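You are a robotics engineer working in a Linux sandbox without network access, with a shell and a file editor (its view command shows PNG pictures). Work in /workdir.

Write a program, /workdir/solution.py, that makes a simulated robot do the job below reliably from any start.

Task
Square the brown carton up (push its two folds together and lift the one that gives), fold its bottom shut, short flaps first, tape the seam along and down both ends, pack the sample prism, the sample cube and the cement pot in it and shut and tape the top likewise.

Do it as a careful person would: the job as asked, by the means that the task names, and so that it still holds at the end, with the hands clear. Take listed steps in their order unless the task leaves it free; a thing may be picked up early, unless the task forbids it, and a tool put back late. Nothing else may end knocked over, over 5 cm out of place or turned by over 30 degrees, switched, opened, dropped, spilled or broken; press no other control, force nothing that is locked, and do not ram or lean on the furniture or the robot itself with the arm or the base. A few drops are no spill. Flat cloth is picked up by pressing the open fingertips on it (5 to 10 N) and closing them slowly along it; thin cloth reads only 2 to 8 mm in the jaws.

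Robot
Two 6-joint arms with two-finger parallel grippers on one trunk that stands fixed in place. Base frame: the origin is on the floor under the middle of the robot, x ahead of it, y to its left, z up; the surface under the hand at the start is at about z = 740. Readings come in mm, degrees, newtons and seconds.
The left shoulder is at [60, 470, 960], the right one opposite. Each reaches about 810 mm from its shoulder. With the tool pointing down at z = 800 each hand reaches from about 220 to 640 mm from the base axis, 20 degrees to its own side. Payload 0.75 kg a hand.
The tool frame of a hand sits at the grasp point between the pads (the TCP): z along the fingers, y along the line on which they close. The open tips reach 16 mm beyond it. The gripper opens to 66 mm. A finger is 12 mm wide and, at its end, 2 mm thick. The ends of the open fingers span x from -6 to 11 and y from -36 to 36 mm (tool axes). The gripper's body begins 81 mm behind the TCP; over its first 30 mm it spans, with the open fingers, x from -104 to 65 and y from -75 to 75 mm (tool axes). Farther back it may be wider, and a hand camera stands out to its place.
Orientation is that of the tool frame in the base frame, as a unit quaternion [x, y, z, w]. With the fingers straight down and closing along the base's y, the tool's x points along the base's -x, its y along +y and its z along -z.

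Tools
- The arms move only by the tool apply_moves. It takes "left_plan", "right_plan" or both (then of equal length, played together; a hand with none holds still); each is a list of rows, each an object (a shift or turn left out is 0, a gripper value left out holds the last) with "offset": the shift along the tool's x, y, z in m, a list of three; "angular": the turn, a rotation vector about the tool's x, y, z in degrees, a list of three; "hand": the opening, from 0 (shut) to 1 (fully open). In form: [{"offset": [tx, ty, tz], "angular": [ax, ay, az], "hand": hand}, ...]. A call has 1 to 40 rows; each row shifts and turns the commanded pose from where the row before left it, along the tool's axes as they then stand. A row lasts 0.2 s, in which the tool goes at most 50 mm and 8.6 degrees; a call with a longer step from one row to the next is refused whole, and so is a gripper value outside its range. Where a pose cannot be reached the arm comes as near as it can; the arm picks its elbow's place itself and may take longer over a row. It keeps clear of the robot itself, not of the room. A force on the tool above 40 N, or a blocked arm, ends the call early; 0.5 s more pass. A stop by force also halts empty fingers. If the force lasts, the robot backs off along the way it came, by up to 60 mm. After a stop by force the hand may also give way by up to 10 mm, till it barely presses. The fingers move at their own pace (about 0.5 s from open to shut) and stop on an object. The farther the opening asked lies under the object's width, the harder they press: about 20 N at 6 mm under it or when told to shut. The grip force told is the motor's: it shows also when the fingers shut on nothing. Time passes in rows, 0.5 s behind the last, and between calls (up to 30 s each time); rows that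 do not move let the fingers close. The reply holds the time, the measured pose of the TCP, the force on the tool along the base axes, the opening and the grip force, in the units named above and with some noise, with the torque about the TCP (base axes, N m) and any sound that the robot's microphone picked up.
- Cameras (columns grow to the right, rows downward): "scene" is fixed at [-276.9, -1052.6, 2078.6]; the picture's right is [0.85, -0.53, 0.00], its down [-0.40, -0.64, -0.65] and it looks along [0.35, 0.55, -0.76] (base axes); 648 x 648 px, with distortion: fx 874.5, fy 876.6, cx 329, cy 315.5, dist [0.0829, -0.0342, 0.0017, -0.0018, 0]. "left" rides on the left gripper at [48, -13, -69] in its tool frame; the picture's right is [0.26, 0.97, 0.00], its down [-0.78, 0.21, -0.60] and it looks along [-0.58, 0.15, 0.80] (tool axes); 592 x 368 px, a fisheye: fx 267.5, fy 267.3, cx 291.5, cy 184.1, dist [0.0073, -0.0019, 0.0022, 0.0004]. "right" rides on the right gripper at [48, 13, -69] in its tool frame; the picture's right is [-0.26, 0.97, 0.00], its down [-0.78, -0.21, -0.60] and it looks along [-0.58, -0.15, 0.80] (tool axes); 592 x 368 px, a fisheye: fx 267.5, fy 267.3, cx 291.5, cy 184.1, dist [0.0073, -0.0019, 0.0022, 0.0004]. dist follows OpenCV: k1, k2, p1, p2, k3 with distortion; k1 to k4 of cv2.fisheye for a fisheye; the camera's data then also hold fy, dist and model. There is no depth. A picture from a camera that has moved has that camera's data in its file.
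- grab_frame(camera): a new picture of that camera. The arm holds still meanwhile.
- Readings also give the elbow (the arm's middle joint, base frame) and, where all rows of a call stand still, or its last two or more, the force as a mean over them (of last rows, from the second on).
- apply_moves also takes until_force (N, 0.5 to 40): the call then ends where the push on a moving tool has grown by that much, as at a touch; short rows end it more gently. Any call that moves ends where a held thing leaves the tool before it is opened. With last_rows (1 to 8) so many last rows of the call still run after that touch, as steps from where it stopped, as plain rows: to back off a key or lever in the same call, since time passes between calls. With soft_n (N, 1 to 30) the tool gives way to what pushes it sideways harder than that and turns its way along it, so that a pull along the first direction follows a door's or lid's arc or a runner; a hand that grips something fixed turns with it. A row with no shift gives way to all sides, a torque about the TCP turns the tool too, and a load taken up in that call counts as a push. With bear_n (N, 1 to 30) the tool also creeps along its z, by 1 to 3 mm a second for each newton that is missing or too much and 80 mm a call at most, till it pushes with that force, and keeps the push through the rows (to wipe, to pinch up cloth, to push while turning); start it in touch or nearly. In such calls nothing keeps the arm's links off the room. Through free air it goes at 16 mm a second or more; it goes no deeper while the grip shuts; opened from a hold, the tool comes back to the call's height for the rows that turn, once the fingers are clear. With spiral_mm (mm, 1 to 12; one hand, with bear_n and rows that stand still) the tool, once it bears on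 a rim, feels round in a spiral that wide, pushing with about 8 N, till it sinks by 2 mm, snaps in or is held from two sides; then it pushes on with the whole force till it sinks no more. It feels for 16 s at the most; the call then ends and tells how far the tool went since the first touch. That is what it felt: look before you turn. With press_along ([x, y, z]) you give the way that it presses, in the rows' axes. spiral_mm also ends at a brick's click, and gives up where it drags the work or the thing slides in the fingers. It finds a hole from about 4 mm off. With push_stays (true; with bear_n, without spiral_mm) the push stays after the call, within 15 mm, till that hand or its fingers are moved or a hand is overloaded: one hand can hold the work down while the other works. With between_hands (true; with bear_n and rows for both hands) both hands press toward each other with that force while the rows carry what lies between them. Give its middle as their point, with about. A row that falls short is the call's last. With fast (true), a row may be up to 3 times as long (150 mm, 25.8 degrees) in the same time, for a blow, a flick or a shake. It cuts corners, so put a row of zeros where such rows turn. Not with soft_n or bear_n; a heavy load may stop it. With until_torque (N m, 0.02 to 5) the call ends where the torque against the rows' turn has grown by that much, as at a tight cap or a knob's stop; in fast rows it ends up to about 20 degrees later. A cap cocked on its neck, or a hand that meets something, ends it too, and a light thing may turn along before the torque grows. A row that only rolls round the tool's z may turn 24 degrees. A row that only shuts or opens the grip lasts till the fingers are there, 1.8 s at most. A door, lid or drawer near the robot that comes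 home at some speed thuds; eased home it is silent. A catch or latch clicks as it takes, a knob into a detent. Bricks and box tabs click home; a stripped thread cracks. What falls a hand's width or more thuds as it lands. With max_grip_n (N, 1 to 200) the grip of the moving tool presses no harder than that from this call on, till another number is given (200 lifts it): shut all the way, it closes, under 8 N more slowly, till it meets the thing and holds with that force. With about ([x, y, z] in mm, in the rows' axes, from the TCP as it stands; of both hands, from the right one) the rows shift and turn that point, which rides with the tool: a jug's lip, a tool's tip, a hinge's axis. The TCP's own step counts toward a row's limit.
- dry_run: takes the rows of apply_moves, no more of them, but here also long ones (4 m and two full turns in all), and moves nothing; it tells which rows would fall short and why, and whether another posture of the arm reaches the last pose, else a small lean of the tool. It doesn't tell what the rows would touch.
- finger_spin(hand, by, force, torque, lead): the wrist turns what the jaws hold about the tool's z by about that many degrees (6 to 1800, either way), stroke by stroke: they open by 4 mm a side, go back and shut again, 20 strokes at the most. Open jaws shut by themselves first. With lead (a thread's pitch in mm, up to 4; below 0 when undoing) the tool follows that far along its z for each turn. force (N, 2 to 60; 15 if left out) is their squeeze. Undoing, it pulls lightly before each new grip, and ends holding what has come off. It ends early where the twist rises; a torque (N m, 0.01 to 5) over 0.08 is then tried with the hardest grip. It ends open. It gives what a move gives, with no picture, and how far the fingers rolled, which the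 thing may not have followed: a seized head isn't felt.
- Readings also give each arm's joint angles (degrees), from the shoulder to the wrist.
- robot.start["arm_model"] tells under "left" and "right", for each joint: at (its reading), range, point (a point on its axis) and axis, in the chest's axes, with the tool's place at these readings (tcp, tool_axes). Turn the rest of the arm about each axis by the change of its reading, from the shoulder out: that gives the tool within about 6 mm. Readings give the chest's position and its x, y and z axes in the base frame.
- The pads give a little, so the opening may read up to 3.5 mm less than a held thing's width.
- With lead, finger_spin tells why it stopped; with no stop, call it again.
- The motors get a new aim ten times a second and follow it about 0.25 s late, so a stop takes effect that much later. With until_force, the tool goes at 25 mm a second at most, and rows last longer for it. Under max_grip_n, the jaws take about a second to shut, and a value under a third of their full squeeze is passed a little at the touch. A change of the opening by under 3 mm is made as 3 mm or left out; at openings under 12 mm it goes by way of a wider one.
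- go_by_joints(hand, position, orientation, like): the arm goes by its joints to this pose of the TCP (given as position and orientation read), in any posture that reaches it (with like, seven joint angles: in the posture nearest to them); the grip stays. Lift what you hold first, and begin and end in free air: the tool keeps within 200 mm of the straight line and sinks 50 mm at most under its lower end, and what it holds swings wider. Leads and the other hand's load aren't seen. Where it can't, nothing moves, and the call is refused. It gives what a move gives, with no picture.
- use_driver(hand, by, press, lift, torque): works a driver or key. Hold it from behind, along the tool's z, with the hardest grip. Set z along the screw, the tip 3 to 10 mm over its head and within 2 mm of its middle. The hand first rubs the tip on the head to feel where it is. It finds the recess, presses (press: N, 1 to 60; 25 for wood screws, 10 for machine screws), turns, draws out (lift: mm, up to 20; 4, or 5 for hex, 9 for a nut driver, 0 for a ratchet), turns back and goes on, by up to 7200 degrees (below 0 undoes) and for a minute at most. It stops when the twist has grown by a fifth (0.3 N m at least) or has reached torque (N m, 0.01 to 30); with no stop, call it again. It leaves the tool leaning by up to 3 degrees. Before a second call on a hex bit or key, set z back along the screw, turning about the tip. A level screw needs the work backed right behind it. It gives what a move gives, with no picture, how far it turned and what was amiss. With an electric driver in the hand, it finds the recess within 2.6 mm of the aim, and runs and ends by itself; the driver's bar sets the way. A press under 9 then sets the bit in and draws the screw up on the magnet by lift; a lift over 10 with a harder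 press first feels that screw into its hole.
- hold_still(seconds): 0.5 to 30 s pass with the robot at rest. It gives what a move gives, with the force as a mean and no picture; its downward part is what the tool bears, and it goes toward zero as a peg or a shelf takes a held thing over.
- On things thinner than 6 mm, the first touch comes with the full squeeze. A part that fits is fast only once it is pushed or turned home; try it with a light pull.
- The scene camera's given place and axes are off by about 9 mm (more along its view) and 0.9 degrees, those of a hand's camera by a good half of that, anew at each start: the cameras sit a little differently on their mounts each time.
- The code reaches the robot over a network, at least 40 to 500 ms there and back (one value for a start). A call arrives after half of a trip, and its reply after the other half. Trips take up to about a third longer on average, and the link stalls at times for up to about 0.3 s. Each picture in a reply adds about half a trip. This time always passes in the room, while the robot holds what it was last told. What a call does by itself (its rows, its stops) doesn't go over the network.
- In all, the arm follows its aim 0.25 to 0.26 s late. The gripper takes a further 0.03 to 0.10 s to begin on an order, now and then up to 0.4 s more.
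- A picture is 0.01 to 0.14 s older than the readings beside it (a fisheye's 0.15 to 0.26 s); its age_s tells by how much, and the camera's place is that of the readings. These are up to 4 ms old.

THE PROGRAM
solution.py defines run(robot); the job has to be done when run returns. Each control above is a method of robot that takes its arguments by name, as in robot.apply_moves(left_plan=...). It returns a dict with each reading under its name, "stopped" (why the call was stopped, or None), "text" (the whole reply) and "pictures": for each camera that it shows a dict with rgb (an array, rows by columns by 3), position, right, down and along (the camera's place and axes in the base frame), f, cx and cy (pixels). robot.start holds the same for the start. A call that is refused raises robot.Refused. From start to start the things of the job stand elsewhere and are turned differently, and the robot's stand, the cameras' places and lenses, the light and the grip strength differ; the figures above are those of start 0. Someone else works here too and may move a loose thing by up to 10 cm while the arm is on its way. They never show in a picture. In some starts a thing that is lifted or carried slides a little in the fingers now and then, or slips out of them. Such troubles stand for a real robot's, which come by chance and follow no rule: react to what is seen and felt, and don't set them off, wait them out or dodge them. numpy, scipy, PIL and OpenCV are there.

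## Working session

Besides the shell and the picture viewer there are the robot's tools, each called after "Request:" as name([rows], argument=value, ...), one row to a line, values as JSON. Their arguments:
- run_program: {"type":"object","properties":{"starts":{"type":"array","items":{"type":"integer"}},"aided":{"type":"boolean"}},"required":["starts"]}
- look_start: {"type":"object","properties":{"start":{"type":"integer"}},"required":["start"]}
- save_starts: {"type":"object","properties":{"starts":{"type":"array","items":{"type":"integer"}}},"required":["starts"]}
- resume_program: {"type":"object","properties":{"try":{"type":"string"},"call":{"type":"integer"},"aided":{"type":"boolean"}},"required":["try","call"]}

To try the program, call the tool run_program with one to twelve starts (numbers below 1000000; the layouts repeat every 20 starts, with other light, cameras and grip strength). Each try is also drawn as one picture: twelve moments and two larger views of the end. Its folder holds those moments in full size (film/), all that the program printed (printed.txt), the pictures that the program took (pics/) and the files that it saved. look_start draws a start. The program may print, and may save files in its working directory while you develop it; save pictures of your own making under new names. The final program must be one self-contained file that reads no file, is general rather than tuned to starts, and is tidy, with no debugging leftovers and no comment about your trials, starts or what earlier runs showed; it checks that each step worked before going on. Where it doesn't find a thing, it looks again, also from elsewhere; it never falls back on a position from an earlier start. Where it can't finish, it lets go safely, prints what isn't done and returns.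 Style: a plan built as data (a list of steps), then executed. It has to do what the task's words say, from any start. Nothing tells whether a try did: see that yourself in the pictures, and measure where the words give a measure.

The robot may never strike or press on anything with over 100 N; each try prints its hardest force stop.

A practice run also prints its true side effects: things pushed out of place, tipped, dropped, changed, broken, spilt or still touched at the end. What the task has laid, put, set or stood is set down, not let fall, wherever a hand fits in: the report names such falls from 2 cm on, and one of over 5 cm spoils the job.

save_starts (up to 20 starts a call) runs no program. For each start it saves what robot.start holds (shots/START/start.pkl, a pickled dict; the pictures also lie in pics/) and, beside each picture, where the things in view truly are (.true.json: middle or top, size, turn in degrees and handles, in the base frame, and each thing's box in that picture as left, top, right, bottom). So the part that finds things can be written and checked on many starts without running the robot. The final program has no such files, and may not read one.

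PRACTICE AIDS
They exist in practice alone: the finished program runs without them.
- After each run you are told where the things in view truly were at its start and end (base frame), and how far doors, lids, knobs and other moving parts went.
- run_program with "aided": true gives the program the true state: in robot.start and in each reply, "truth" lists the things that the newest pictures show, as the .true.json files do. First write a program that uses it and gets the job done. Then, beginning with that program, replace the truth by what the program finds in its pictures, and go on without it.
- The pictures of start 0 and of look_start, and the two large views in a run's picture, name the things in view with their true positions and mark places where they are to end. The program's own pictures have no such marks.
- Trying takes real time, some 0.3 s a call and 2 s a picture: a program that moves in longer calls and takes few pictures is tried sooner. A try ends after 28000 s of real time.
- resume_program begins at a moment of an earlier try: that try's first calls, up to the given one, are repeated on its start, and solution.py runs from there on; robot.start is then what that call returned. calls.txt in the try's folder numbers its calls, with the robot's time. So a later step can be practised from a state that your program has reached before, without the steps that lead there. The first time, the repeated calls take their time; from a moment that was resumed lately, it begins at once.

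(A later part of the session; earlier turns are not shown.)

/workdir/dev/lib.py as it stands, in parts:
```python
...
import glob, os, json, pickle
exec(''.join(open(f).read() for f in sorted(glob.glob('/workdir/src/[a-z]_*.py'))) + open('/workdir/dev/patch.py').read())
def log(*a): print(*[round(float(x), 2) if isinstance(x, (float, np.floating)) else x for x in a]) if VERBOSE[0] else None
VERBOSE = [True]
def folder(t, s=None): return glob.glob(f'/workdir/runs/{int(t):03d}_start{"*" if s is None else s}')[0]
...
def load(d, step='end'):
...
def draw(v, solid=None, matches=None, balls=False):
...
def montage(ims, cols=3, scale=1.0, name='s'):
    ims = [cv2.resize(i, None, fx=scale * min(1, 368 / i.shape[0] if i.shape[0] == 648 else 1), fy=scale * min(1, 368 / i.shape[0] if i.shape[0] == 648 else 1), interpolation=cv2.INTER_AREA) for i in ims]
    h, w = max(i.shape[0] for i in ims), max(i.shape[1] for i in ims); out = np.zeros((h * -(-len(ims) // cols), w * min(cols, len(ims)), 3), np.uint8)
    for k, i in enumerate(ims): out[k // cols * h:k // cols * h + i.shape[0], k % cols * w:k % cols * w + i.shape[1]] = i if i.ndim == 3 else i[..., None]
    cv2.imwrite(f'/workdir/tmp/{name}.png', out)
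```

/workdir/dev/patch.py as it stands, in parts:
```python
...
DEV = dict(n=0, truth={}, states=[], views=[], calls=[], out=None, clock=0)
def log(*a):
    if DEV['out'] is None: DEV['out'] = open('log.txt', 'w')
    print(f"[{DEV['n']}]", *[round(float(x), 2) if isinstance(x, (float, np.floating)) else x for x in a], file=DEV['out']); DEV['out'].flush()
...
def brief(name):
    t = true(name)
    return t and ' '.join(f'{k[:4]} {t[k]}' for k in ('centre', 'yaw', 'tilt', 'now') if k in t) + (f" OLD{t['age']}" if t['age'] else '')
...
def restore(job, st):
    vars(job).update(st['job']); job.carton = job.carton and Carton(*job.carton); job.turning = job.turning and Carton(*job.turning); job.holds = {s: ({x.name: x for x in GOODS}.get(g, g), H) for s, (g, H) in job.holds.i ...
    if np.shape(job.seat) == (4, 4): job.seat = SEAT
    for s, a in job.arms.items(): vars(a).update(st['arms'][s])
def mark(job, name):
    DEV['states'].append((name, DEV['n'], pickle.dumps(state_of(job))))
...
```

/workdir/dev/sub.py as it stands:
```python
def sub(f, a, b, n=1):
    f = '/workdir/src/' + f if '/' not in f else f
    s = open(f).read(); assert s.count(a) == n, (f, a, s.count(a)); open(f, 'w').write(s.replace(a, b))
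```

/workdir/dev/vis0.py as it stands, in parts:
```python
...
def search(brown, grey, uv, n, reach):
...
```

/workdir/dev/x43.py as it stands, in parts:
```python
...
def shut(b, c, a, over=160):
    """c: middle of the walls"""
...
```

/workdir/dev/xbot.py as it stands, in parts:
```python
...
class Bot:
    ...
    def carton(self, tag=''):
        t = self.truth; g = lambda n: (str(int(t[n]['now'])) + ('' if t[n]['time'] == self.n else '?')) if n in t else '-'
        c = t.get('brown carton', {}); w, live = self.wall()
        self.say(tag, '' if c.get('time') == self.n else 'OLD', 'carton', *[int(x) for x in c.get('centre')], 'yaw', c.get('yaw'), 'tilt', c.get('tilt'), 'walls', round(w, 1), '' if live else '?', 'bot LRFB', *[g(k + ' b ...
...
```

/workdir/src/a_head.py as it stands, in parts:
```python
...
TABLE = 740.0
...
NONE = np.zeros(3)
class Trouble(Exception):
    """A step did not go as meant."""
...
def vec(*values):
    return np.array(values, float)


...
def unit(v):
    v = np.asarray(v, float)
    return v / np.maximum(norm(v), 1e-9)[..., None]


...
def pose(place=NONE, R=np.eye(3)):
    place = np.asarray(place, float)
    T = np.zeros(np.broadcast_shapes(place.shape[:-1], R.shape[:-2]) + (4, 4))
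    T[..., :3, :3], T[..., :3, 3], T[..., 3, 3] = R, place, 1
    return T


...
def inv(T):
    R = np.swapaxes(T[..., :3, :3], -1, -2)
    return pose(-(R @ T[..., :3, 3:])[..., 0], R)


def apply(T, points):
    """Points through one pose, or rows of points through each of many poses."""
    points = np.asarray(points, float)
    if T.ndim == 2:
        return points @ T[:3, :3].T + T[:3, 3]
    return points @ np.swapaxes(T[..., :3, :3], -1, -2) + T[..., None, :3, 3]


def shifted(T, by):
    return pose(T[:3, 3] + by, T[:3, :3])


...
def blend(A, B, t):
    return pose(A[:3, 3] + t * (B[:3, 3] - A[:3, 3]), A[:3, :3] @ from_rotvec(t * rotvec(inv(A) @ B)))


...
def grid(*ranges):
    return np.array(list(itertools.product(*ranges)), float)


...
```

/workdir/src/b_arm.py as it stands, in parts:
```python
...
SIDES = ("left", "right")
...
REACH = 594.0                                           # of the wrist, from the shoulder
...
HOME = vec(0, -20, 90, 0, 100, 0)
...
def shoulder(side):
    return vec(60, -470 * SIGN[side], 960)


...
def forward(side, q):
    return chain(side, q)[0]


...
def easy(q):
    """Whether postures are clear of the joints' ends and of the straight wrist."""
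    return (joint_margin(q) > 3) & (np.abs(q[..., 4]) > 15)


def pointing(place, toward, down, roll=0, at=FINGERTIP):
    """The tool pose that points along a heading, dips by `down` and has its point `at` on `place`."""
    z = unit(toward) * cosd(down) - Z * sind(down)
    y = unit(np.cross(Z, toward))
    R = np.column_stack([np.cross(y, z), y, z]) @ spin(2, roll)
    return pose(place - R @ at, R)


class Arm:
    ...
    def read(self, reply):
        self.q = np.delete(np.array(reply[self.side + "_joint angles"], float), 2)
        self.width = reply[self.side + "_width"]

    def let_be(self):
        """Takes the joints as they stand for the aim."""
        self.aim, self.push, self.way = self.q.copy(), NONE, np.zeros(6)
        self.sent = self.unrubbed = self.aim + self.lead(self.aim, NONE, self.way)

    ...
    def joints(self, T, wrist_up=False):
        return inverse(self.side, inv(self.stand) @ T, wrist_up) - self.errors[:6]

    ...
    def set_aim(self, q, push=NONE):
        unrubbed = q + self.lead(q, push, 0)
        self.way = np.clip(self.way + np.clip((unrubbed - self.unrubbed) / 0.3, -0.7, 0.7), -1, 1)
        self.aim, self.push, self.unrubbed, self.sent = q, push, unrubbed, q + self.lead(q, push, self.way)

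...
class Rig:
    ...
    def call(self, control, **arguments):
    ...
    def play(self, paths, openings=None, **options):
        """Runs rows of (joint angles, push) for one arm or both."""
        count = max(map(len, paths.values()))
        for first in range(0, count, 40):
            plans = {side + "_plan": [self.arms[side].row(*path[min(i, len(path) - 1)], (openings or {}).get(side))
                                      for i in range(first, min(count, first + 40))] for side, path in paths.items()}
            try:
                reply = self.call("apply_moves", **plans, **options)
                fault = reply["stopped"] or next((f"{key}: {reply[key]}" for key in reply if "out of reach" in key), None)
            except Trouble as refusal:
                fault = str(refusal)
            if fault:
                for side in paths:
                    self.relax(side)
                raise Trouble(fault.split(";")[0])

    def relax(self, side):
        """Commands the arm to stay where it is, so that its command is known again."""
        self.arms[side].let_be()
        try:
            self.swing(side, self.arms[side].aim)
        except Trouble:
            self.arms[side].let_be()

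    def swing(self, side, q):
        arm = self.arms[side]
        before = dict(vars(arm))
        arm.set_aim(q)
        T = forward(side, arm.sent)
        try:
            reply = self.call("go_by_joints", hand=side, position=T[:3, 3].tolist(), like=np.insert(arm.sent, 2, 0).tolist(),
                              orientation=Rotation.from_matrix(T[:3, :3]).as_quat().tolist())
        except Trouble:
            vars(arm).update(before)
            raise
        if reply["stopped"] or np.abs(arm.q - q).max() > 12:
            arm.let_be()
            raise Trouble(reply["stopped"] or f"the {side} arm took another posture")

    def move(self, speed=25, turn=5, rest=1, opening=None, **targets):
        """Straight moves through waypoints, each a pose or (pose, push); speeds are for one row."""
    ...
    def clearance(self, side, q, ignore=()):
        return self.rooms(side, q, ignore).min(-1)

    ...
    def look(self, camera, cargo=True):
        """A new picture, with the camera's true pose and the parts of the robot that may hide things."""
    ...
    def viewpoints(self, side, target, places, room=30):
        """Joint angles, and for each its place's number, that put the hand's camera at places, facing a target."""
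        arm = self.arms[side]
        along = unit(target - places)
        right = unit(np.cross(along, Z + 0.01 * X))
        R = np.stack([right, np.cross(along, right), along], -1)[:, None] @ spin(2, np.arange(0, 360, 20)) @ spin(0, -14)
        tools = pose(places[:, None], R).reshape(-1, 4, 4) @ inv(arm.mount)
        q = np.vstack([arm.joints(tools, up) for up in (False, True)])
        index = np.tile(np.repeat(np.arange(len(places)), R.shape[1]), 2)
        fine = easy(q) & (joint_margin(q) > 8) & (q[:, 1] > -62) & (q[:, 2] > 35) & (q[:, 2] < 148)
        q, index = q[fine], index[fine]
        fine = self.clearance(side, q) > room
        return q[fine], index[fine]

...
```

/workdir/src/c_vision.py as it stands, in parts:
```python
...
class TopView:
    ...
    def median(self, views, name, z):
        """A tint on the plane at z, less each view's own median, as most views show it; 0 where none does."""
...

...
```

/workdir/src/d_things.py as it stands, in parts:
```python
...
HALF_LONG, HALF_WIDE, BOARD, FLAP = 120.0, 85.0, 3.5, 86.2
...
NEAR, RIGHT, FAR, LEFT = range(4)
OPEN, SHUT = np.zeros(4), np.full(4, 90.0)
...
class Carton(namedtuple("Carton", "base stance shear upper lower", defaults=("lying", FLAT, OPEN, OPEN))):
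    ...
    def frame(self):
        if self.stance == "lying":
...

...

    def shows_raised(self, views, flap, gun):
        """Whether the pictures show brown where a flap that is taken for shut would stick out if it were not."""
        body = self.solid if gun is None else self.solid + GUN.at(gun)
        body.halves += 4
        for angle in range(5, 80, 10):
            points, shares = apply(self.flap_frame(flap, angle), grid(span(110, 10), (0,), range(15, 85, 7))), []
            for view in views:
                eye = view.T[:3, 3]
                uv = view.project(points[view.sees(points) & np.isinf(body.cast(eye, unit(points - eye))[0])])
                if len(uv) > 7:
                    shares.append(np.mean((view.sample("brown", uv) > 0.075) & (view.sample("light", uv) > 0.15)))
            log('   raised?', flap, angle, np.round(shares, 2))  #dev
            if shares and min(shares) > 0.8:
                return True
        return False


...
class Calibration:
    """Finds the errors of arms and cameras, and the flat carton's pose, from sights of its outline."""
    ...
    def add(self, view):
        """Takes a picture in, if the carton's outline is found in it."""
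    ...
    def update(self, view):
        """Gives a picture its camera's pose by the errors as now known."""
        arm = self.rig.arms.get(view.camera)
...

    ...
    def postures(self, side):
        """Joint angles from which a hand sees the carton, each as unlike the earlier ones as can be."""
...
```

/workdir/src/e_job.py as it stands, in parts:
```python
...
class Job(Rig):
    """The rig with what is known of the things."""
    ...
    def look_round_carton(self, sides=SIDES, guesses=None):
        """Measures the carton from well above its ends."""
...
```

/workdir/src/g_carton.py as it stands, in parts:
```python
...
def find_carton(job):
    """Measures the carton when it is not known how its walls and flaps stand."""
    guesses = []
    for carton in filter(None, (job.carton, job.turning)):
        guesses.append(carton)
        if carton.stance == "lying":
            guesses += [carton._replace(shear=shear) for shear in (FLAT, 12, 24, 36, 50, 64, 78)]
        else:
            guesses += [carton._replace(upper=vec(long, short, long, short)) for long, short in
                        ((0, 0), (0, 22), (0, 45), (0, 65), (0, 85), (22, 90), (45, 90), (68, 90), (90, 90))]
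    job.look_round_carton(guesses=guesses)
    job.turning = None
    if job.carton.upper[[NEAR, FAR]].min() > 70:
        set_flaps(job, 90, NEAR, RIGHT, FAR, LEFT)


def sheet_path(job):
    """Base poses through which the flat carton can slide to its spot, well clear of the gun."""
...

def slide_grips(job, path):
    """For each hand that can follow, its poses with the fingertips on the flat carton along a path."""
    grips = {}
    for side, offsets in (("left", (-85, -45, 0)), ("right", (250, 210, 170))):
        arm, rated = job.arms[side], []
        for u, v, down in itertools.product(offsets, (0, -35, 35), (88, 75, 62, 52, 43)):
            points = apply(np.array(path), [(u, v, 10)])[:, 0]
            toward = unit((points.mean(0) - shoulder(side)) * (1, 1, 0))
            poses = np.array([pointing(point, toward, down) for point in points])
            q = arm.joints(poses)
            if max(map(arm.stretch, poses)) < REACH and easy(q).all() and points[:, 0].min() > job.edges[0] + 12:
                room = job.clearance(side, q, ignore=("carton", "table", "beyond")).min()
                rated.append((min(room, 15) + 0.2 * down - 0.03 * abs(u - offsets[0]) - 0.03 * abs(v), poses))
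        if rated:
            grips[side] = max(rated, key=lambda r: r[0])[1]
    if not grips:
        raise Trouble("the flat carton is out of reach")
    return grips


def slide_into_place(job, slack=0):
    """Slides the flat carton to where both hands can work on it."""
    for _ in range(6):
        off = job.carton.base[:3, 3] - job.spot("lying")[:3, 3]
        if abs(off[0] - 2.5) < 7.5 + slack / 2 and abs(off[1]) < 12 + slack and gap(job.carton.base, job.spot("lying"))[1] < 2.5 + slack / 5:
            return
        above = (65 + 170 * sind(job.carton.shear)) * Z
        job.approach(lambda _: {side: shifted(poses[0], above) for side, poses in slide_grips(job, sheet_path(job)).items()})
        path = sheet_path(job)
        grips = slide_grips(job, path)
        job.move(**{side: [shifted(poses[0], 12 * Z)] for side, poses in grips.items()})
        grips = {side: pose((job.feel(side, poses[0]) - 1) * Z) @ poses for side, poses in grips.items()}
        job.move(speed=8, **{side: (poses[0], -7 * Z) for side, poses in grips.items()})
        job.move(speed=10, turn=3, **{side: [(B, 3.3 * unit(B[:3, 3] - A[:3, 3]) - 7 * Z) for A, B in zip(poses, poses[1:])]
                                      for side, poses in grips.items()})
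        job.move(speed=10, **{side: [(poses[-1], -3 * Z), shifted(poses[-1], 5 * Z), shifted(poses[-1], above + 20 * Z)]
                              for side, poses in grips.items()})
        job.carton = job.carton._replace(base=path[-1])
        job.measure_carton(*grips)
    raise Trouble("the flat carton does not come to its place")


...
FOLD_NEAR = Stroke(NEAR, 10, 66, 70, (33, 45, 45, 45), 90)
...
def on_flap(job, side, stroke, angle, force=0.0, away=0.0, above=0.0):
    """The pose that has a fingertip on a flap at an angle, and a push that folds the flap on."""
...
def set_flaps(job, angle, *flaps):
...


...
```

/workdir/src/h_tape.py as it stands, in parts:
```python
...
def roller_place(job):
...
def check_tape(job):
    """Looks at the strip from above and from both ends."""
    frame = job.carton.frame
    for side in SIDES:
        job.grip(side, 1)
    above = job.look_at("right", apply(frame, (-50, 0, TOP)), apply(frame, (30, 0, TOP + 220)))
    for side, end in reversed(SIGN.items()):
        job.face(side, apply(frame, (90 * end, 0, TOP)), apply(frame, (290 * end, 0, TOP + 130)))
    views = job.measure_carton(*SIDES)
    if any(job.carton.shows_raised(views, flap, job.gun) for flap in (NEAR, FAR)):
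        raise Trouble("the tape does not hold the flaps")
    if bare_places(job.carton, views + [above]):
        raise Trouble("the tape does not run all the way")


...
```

View /workdir/tmp/s.png

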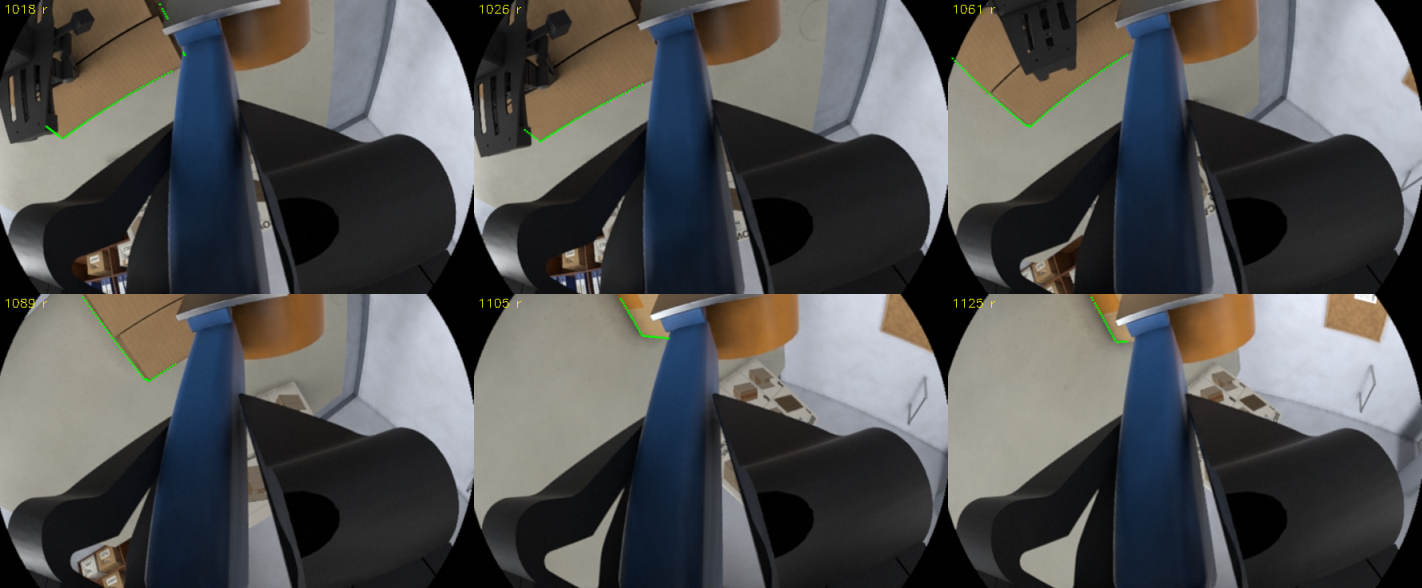

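```bash
cd /workdir && cat > dev/lat.py <<'E'
import glob,re,sys,numpy as np,collections
T=collections.defaultdict(list); per=collections.defaultdict(list)
for pat in sys.argv[1:]:
  for d in sorted(glob.glob(f'/workdir/runs/{pat}')):
    k=0
    for l in open(d+'/log.txt'):
        if '===== tape' in l: k+=1
        m=re.search(r"roll \((.*?)\).* at \[(.*?)\] pitch (\S+) true (\[.*?\]|None) (\[.*?\])",l)
        if m and m[4]!='None' and k<=2:
            w=tuple(float(x) for x in m[1].split(',')); at=np.array(m[2].split(),float); t=np.array(m[4][1:-1].split(),float)
            T[w[:3]+((w[3],) if w[0]>0 and len(w)>3 else ())].append(np.r_[at,t]); per[d[-11:].lstrip('/'),k].append(t-at)
for w,v in T.items():
    v=np.array(v); m=np.median(v,0); q=np.percentile(v[:,4],[10,90])
    if len(v)>8 and abs(w[0])<140: print(w,'est',m[:3].round(),'true',m[3:].round(),'y10-90',q.round())
print(' '.join(f"{k[0][-2:]}:{np.median(v,0).round().astype(int).tolist()}".replace(' ','') for k,v in per.items()))
E
python3 dev/lat.py '092*' '093*' | dev/c | cut -c1-900 | awk 'NR%2==1 || NR>17'; python3 dev/lat.py '092*' '093*' | tail -1
```

```text
(-138,15,-86) est [-138 0 14] true [-138 2 14] y10-90 [-3 8]
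(-135.5,28,-82) est [-134 -1 25] true [-135 2 27] y10-90 [-5 10]
(-135.5,50,-74) est [-134 0 48] true [-134 3 48] y10-90 [-2 10]
(-135.5,66,-66) est [-130 3 63] true [-130 4 64] y10-90 [0 12]
(-108,72,-62) est [-109 0 72] true [-110 4 73] y10-90 [-2 11]
(-104,68,-62) est [-102 0 67] true [-99 3 68] y10-90 [-1 9]
(-68,68,-63) est [-70 -1 67] true [-69 0 68] y10-90 [-4 6]
(0,67,-60) est [-2 0 67] true [-2 0 68] y10-90 [-3 6]
(75,68,-52,0.5) est [76 -2 68] true [75 -1 68] y10-90 [-6 6]
(100,68,-45,0.5) est [101 -0 67] true [101 0 68] y10-90 [-3 5]
(112,68,-38,0.5) est [114 -1 68] true [112 0 68] y10-90 [-3 5]
(114,69,-35,0) est [116 -1 67] true [114 0 68] y10-90 [-3 4]
(116,69,-35,0) est [117 0 68] true [116 2 68] y10-90 [-2 6]
(120,72,-35,0) est [118 0 73] true [116 2 73] y10-90 [-4 9]
(139,68,-35) est [138 0 69] true [136 2 70] y10-90 [-2 11]
(135.5,46,-35,-2.5) est [138 2 41] true [138 4 42] y10-90 [-2 11]
(135.5,46,-35,-4.5) est [138 -1 43] true [138 2 42] y10-90 [-6 7]
(135.5,36,-35,-5.5) est [137 -3 36] true [137 -2 36] y10-90 [-8 4]
(135.5,26,-35,-5.5) est [137 -2 25] true [138 -0 26] y10-90 [-8 4]
(135.5,15,-35,-5.5) est [137 -2 15] true [138 -1 15] y10-90 [-8 5]
(135.5,4,-35,-5.5) est [137 -2 3] true [137 -1 4] y10-90 [-8 5]
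(135.5,4,-42,-3.2) est [136 -1 3] true [138 0 3] y10-90 [-6 5]
(135.5,4,-50,-3.2) est [138 -0 4] true [138 0 4] y10-90 [-6 4]
(135.5,4,-57,-3.2) est [140 1 5] true [140 1 5] y10-90 [-5 6]
t0:[-4,3,2] t0:[-3,3,2] t1:[4,9,0] t1:[3,9,1] 10:[7,1,1] 10:[6,2,2] t2:[4,5,2] t2:[2,7,2] t7:[-2,-2,-2] t7:[-1,-2,-2] t8:[-3,6,-2] t8:[-4,4,-2] 11:[-1,2,1] 11:[
t0:[-4,3,2] t0:[-3,3,2] t1:[4,9,0] t1:[3,9,1] 10:[7,1,1] 10:[6,2,2] t2:[4,5,2] t2:[2,7,2] t7:[-2,-2,-2] t7:[-1,-2,-2] t8:[-3,6,-2] t8:[-4,4,-2] 11:[-1,2,1] 11:[-1,1,2] 13:[0,5,1] 13:[-1,6,2] 14:[3,1,0] 14:[2,1,0] 15:[-1,-1,0] 15:[1,-2,1] 16:[-4,-1,1] 16:[-4,-2,1] 17:[1,-2,1] 17:[1,-2,1] 18:[0,1,3] 18:[0,1,2]
```

```bash
cd /workdir && cat > tmp/e.py <<'E'
exec(open('dev/sub.py').read())
s=open('src/g_carton.py').read()
a=s.index('def slide_grips(job, path):'); b=s.index('def slide_into_place')
s=s[:a]+'''def slide_grip(job, side, path, places):
    """A hand's poses with the fingertips at one of some places on the flat carton along a path; or None."""
    arm, rated = job.arms[side], []
    for place, down in itertools.product(places, (88, 75, 62, 52, 43)):
        points = apply(np.array(path), [(*place, 10)])[:, 0]
        toward = unit((points.mean(0) - shoulder(side)) * (1, 1, 0))
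        poses = np.array([pointing(point, toward, down) for point in points])
        q = arm.joints(poses)
        if max(map(arm.stretch, poses)) < REACH and easy(q).all() and points[:, 0].min() > job.edges[0] + 12:
            room = job.clearance(side, q, ignore=("carton", "table", "beyond")).min()
            rated.append((min(room, 15) + 0.2 * down - 0.03 * np.abs(place - places[0]).sum(), poses))
    return max(rated, key=lambda r: r[0], default=(0, None))[1]


def plan_slide(job):
    """The carton's next place and the hands' poses on the way; one hand alone draws it nearer without turning it."""
    path = sheet_path(job)
    grips = {side: slide_grip(job, side, path, grid(offsets, (0, -35, 35)))
             for side, offsets in (("left", (-85, -45, 0)), ("right", (250, 210, 170)))}
    if any(poses is None for poses in grips.values()):
        way = 0.6 * (apply(path[-1], HALF_WIDE * X) - apply(path[0], HALF_WIDE * X))
        path = [shifted(path[0], share * way) for share in np.linspace(0, 1, 5)]
        ahead = HALF_WIDE * X + np.outer((90, 50, 20), unit(way) @ path[0][:3, :3])
        grips = {"right": slide_grip(job, "right", path, ahead[:, :2])}
    if grips["right"] is None:
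        raise Trouble("the flat carton is out of reach")
    return path[-1], grips


'''+s[b:]
open('src/g_carton.py','w').write(s)
sub('g_carton.py','slide_grips(job, sheet_path(job)).items()','plan_slide(job)[1].items()')
sub('g_carton.py','''        path = sheet_path(job)
        grips = slide_grips(job, path)
''','''        end, grips = plan_slide(job)
''')
sub('g_carton.py','_replace(base=path[-1])','_replace(base=end)')
sub('g_carton.py','''    job.look_round_carton(guesses=guesses)
    job.turning = None
    if job.carton.upper[[NEAR, FAR]].min() > 70:
        set_flaps(job, 90, NEAR, RIGHT, FAR, LEFT)
''','''    was_shut = (job.carton.upper == SHUT).all() and job.turning is None
    views = job.look_round_carton(guesses=guesses)
    shut, job.turning = job.carton._replace(upper=SHUT), None
    if job.carton.upper[[NEAR, FAR]].min() > 70 or was_shut and not shut.shows_open(views, job.gun):
        job.carton = shut
''')
sub('g_carton.py','any(job.carton.shows_raised(views, flap, job.gun) for flap in (NEAR, FAR))','job.carton.shows_open(views, job.gun)')
sub('h_tape.py','any(job.carton.shows_raised(views, flap, job.gun) for flap in (NEAR, FAR))','job.carton.shows_open(views, job.gun)')
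sub('d_things.py','''    def shows_raised(self, views, flap, gun):
        """Whether the pictures show brown where a flap that is taken for shut would stick out if it were not."""''',
'''    def shows_open(self, views, gun):
        """Whether the pictures show brown where a long flap that is taken for shut would stick out if it were not."""''')
sub('d_things.py','        for angle in range(5, 80, 10):\n            points, shares','        for flap, angle in itertools.product((NEAR, FAR), range(5, 80, 10)):\n            points, shares')
sub('b_arm.py','(q[:, 2] > 35) & (q[:, 2] < 148)','(q[:, 2] > 58) & (q[:, 2] < 148)')
sub('b_arm.py','''                for side in paths:
                    self.relax(side)
                raise''','''                for side in paths:
                    self.relax(side)
                self.renew_pushes()
                raise''')
sub('b_arm.py','''    def swing(self, side, q):
        arm = self.arms[side]
        before = dict(vars(arm))
        arm.set_aim(q)
        T = forward(side, arm.sent)
        try:
            reply = self.call("go_by_joints", hand=side, position=T[:3, 3].tolist(), like=np.insert(arm.sent, 2, 0).tolist(),
                              orientation=Rotation.from_matrix(T[:3, :3]).as_quat().tolist())
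        except Trouble:
            vars(arm).update(before)
            raise
        if reply["stopped"] or np.abs(arm.q - q).max() > 12:
            arm.let_be()
''','''    def command(self, side):
        """Sends an arm by its joints to its aim."""
        sent = self.arms[side].sent
        T = forward(side, sent)
        return self.call("go_by_joints", hand=side, position=T[:3, 3].tolist(), like=np.insert(sent, 2, 0).tolist(),
                         orientation=Rotation.from_matrix(T[:3, :3]).as_quat().tolist())

    def renew_pushes(self):
        """A stop of one arm also ends the other's push; this brings it back."""
        for side, arm in self.arms.items():
            if arm.push.any():
                log('  renew', side, arm.tip, arm.push, DEV['last'][side + '_force'])  #dev
                with suppress(Trouble):
                    self.command(side)
                log('  renewed', side, arm.tip, DEV['last'][side + '_force'])  #dev

    def swing(self, side, q):
        arm = self.arms[side]
        before = dict(vars(arm))
        arm.set_aim(q)
        try:
            reply = self.command(side)
        except Trouble:
            vars(arm).update(before)
            raise
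        if reply["stopped"] or np.abs(arm.q - q).max() > 12:
            arm.let_be()
            self.renew_pushes()
''')
sub('dev/patch.py',"    for s, a in job.arms.items(): vars(a).update(st['arms'][s])","    for s, a in job.arms.items(): vars(a).update(st['arms'][s])\n    if job.carton: job.margin = 18.0")
E
python3 tmp/e.py; cat > tmp/a.py <<'E'
exec(open('dev/lib.py').read())
VERBOSE[0]=False
seen=set()
for d in sorted(glob.glob('runs/0[89]*_start*'),reverse=True):
    s=int(d.split('start')[1])%20
    if s in seen or not os.path.exists(d+'/dev.pkl'): continue
    D=pickle.load(open(d+'/dev.pkl','rb')); st=[x for x in D['states'] if x[0]=='open']
    if not st: continue
    seen.add(s); job=Job(NoRobot); restore(job,pickle.loads(st[0][2])); out=''
    for a in job.arms.values(): a.q=HOME.copy()
    sheet=job.carton.base
    for k in range(4):
        end,g=plan_slide(job); out+=str(len(g)); job.carton=job.carton._replace(base=end)
        if len(g)==2: break
    job.carton=None; job.places={}; job.gun=None; job.margin=45
    far = apply(sheet, grid((-120, 290), (142,), (0,)))[:, 0].max()
    job.unknown = {"beyond": (pose((far + 300, -250, 870)), vec(300, 350, 140)), "low": (pose((500, 0, TABLE)), vec(500, 900, 60))}
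    n=[len({tuple(q.round()) for q in itertools.islice(Calibration(job,sheet).postures(sd),18)}) for sd in SIDES]
    print(s,out,n,end=' | ')
E
python3 tmp/a.py; dev/build from 93:18 "take gun#0" until "gun back"
```

```text
19 12 [18, 18] | 18 2 [18, 18] | 17 2 [18, 18] | 16 2 [18, 18] | 15 2 [18, 18] | 14 2 [18, 18] | 13 2 [18, 18] | 11 2 [18, 18] | 8 2 [18, 18] | 7 2 [18, 18] | 2 2 [18, 18] | 10 2 [18, 18] | 1 2 [18, 18] | 0 2 [18, 18] | 6 2 [18, 18] | 5 2 [18, 18] | 3 2 [18, 18] | 9 2 [18, 18] | 4 2 [18, 18] | 12 2 [18, 18] | runs/093_start18 call 442 take gun
```

Request:
resume_program(try="runs/093_start18", call=442, aided=true)

```text
start 18: the program ran to its end; ended at 1008 s after 215 calls; force stops 0; side effects: sp gun is still touched; picture: runs/094_start18/film.png
truly, at the start (base frame, mm): brown carton middle [385.0, -118.0, 742.0], turned -106.0 degrees; sample prism middle [539.0, 69.0, 760.0], turned -104.0 degrees; brown carton inside top [338.0, -104.0, 828.0], turned -106.0 degrees; sample cube middle [418.0, 73.0, 765.0], turned -10.0 degrees; cement pot middle [347.0, 185.0, 763.0], turned 173.0 degrees; brown carton back top flap middle [433.0, -308.0, 752.0], turned to 0.0 degrees (shut 90.0, open 0.0); brown carton back wall middle [338.0, -281.0, 752.0], turned to 178.0 degrees (shut 90.0, open 0.0); brown carton front top flap middle [480.0, -145.0, 742.0], turned to 0.0 degrees (shut 90.0, open 0.0); brown carton back bottom flap middle [243.0, -253.0, 752.0], turned to 0.0 degrees (shut 90.0, open 0.0); brown carton left top flap middle [486.0, -111.0, 749.0], turned to 0.0 degrees (shut 90.0, open 0.0); brown carton left wall middle [395.0, -84.0, 749.0], turned to 2.0 degrees (shut 90.0, open 0.0); brown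 carton front bottom flap middle [290.0, -90.0, 742.0], turned to 0.0 degrees (shut 90.0, open 0.0); brown carton left bottom flap middle [304.0, -57.0, 749.0], turned to 0.0 degrees (shut 90.0, open 0.0); leaflet middle [769.0, -270.0, 873.0], turned -92.0 degrees; blue tape gun middle [496.0, -628.0, 769.0], turned 29.0 degrees
truly, at the end (base frame, mm): brown carton middle [244.0, -129.0, 881.0], turned -88.0 degrees; sample prism middle [470.0, 182.0, 760.0], turned 55.0 degrees; brown carton inside top [331.0, -126.0, 931.0], turned -88.0 degrees; sample cube middle [410.0, 260.0, 765.0], turned -30.0 degrees; cement pot middle [321.0, 272.0, 763.0], turned -141.0 degrees; brown carton front bottom flap middle [288.0, -127.0, 937.0], turned to 90.3 degrees (shut 90.0, open 0.0); blue tape gun middle [340.0, -483.0, 1036.0], turned 92.0 degrees; brown carton left bottom flap middle [327.0, -50.0, 933.0], turned to 90.3 degrees (shut 90.0, open 0.0); brown carton back bottom flap middle [375.0, -131.0, 937.0], turned to 89.7 degrees (shut 90.0, open 0.0); brown carton right bottom flap middle [335.0, -208.0, 933.0], turned to 90.4 degrees (shut 90.0, open 0.0); brown carton left wall middle [327.0, -7.0, 881.0], turned to 87.8 degrees (shut 90.0, open 0.0); brown carton back wall middle [418.0, -129.0, 881.0], turned to 92.2 degrees (shut 90.0, open 0.0); brown carton right wall middle [335.0, -251.0, 881.0], turned to 87.8 degrees (shut 90.0, open 0.0); brown carton front top flap middle [245.0, -129.0, 783.0], turned to 0.7 degrees (shut 90.0, open 0.0); brown carton left top flap middle [327.0, -7.0, 787.0], turned to 0.0 degrees (shut 90.0, open 0.0); brown carton right top flap middle [335.0, -251.0, 787.0], turned to -0.0 degrees (shut 90.0, open 0.0)
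truly, parts that move: brown carton back top flap turns from 90 (shut) to 0 (open) degrees: 0 at the start, -1.3 to 0.8 on the way, -0.1 at the end; brown carton back wall turns from 90 (shut) to 0 (open) degrees: 178 at the start, 46.5 to 178 on the way, 92.2 at the end; brown carton front top flap turns from 90 (shut) to 0 (open) degrees: 0 at the start, -0.2 to 2.5 on the way, 0.7 at the end; brown carton back bottom flap turns from 90 (shut) to 0 (open) degrees: 0 at the start, -2.7 to 90.3 on the way, 89.7 at the end; brown carton left top flap turns from 90 (shut) to 0 (open) degrees: 0 at the start, 0 to 0 on the way, 0 at the end; brown carton left wall turns from 90 (shut) to 0 (open) degrees: 2 at the start, 2 to 133.5 on the way, 87.8 at the end; brown carton front bottom flap turns from 90 (shut) to 0 (open) degrees: 0 at the start, -2.2 to 90.3 on the way, 90.3 at the end; brown carton left bottom flap turns from 90 (shut) to 0 (open) degrees: 0 at the start, 0 to 158.5 on the way, 90.3 at the end
take gun: stopped in row 8 (right hand): the held thing left the tool
```

```bash
cd /workdir && grep -E "renew|let go|stopped|\(-156, 70|\(-135.5, (15|28|40)" runs/094_start18/log.txt | dev/c; cat > dev/x60.py <<'E'
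def press_beside_seam(job):
    beside = FOLD_NEAR._replace(offset=-20, radius=24)
    T, job.pressing = job.left.goal, False
    way = [(T, job.left.push), (T, -3 * Z), (shifted(T, 14 * Z - 10 * job.carton.frame[:3, 1]), NONE), (on_flap(job, "left", beside, 90, above=16)[0], NONE), on_flap(job, "left", beside, 90, 14)]
    for (A, f), (B, g) in zip(way, way[1:]):
        for t in (0.25, 0.5, 0.75, 1):
            job.move(speed=8, left=(blend(A, B, t), f + t * (g - f))); job.look("scene")
            log('  step', apply(inv(job.carton.frame), job.left.tip), roller_place(job), brief('brown carton'))
    raise SystemError
E
dev/build extra x60.py from 93:15 "tape top#1"
```

```text
[460] ! {stopped: stopped in row 8 (right hand): the held thing left the tool; the commanded pose is now the measured one}
[461] renew left [340.9 -135.6 942.7] [0 0 -13] [-0.4,2.7,3]
[462] renewed left [340.3 -134.9 939.9] [3.3,-5.7,15.9]
[462] TROUBLE stopped in row 8 (right hand): the held thing left the tool
[463] let go True [6.7 9.9 57.7]
[501] (-156,70,-68) sw 25.6/26.3 rk -0.6 at [-154 2 69] pitch -68 true [-156 0 70] [] [243,-128,881] yaw -88 87 90
[517] (-135.5,15,-86,3,0,6.3) sw 26.5/25.7 rk 4.2 at [-133 0 13] pitch -79 true [-134 3 15] [r] [243,-128,881] yaw -88 87 90
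[524] (-135.5,28,-82,4.5,0,6.3) sw 26.9/26.5 rk 7.2 at [-142 -3 24] pitch -76 true [-136 -1 26] [r] [243,-128,881] yaw -88 87 90
[528] (-135.5,40,-78,4.5,0,6.3) sw 26.1/26.1 rk 5.8 at [-137 2 38] pitch -75 true [-137 3 41] [r,r] [243,-128,881] yaw -88 87 90
runs/093_start15 call 1275 tape top
```

Request:
resume_program(try="runs/093_start15", call=1275, aided=true)

```text
start 15: the program ran to its end; ended at 2058 s after 133 calls; force stops 0; side effects: sp gun is still touched; picture: runs/095_start15/film.png
truly, at the start (base frame, mm): brown carton middle [361.0, -83.0, 742.0], turned -91.0 degrees; sample prism middle [458.0, 196.0, 760.0], turned -2.0 degrees; brown carton inside top [312.0, -82.0, 828.0], turned -91.0 degrees; sample cube middle [271.0, 109.0, 765.0], turned 8.0 degrees; cement pot middle [365.0, 288.0, 763.0], turned 68.0 degrees; brown carton left wall middle [362.0, -48.0, 749.0], turned to 2.0 degrees (shut 90.0, open 0.0); brown carton left bottom flap middle [267.0, -46.0, 749.0], turned to 0.0 degrees (shut 90.0, open 0.0); brown carton front bottom flap middle [263.0, -81.0, 742.0], turned to 0.0 degrees (shut 90.0, open 0.0); brown carton back wall middle [358.0, -253.0, 752.0], turned to 178.0 degrees (shut 90.0, open 0.0); brown carton left top flap middle [457.0, -50.0, 749.0], turned to 0.0 degrees (shut 90.0, open 0.0); brown carton front top flap middle [460.0, -85.0, 742.0], turned to 0.0 degrees (shut 90.0, open 0.0); brown carton back bottom flap middle [259.0, -251.0, 752.0], turned to 0.0 degrees (shut 90.0, open 0.0); brown carton back top flap middle [457.0, -255.0, 752.0], turned to 0.0 degrees (shut 90.0, open 0.0); leaflet middle [746.0, -94.0, 873.0], turned -105.0 degrees
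truly, at the end (base frame, mm): brown carton middle [409.0, -85.0, 797.0], turned -93.0 degrees; sample prism middle [380.0, -50.0, 767.0], turned -89.0 degrees; brown carton inside top [322.0, -81.0, 748.0], turned -93.0 degrees; sample cube middle [315.0, -93.0, 768.0], turned 2.0 degrees; cement pot middle [317.0, -39.0, 770.0], turned 14.0 degrees; blue tape gun middle [251.0, -445.0, 805.0], turned -50.0 degrees; brown carton right top flap middle [317.0, -163.0, 850.0], turned to 88.8 degrees (shut 90.0, open 0.0)
truly, parts that move: brown carton left wall turns from 90 (shut) to 0 (open) degrees: 2 at the start, 2 to 134.7 on the way, 88 at the end; brown carton left bottom flap turns from 90 (shut) to 0 (open) degrees: 0 at the start, 0 to 159.1 on the way, 89.7 at the end; brown carton front bottom flap turns from 90 (shut) to 0 (open) degrees: 0 at the start, -3.2 to 90.3 on the way, 90 at the end; brown carton back wall turns from 90 (shut) to 0 (open) degrees: 178 at the start, 45.3 to 178 on the way, 92 at the end; brown carton left top flap turns from 90 (shut) to 0 (open) degrees: 0 at the start, 0 to 113.7 on the way, 88.8 at the end; brown carton front top flap turns from 90 (shut) to 0 (open) degrees: 0 at the start, -15 to 90.8 on the way, 52.9 at the end; brown carton back bottom flap turns from 90 (shut) to 0 (open) degrees: 0 at the start, -3.1 to 90.3 on the way, 90 at the end; brown carton back top flap turns from 90 (shut) to 0 (open) degrees: 0 at the start, -0.7 to 90.3 on the way, 53.4 at the end
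tape top: the tape gun has left the hand
take gun again: the tape gun cannot be found
take gun again: the tape gun cannot be found
take gun again: the tape gun cannot be found
take gun again: the tape gun cannot be found
not done: centre top; pack prism; pack cube; pack pot; shut top; take gun again; tape top; gun back again; check top; hands clear
```

```bash
cd /workdir && cat > tmp/a.py <<'E'
exec(open('dev/lib.py').read())
job,views=load(folder(95,15))
vs=views[-3:]
montage([draw(v) for v in vs],3,0.9)
print(views[-1].truth['blue tape gun'])
E
python3 tmp/a.py | cut -c1-400
```

```text
{'name': 'blue tape gun', 'centre': [434.0, -569.0, 966.0], 'size': [307.0, 125.0, 58.0], 'yaw': -6.0, 'tilt': 76, 'foot_top_z': [809.0, 1122.0], 'handles': [[410.0, -584.0, 1057.0]], 'time': 1275}
```

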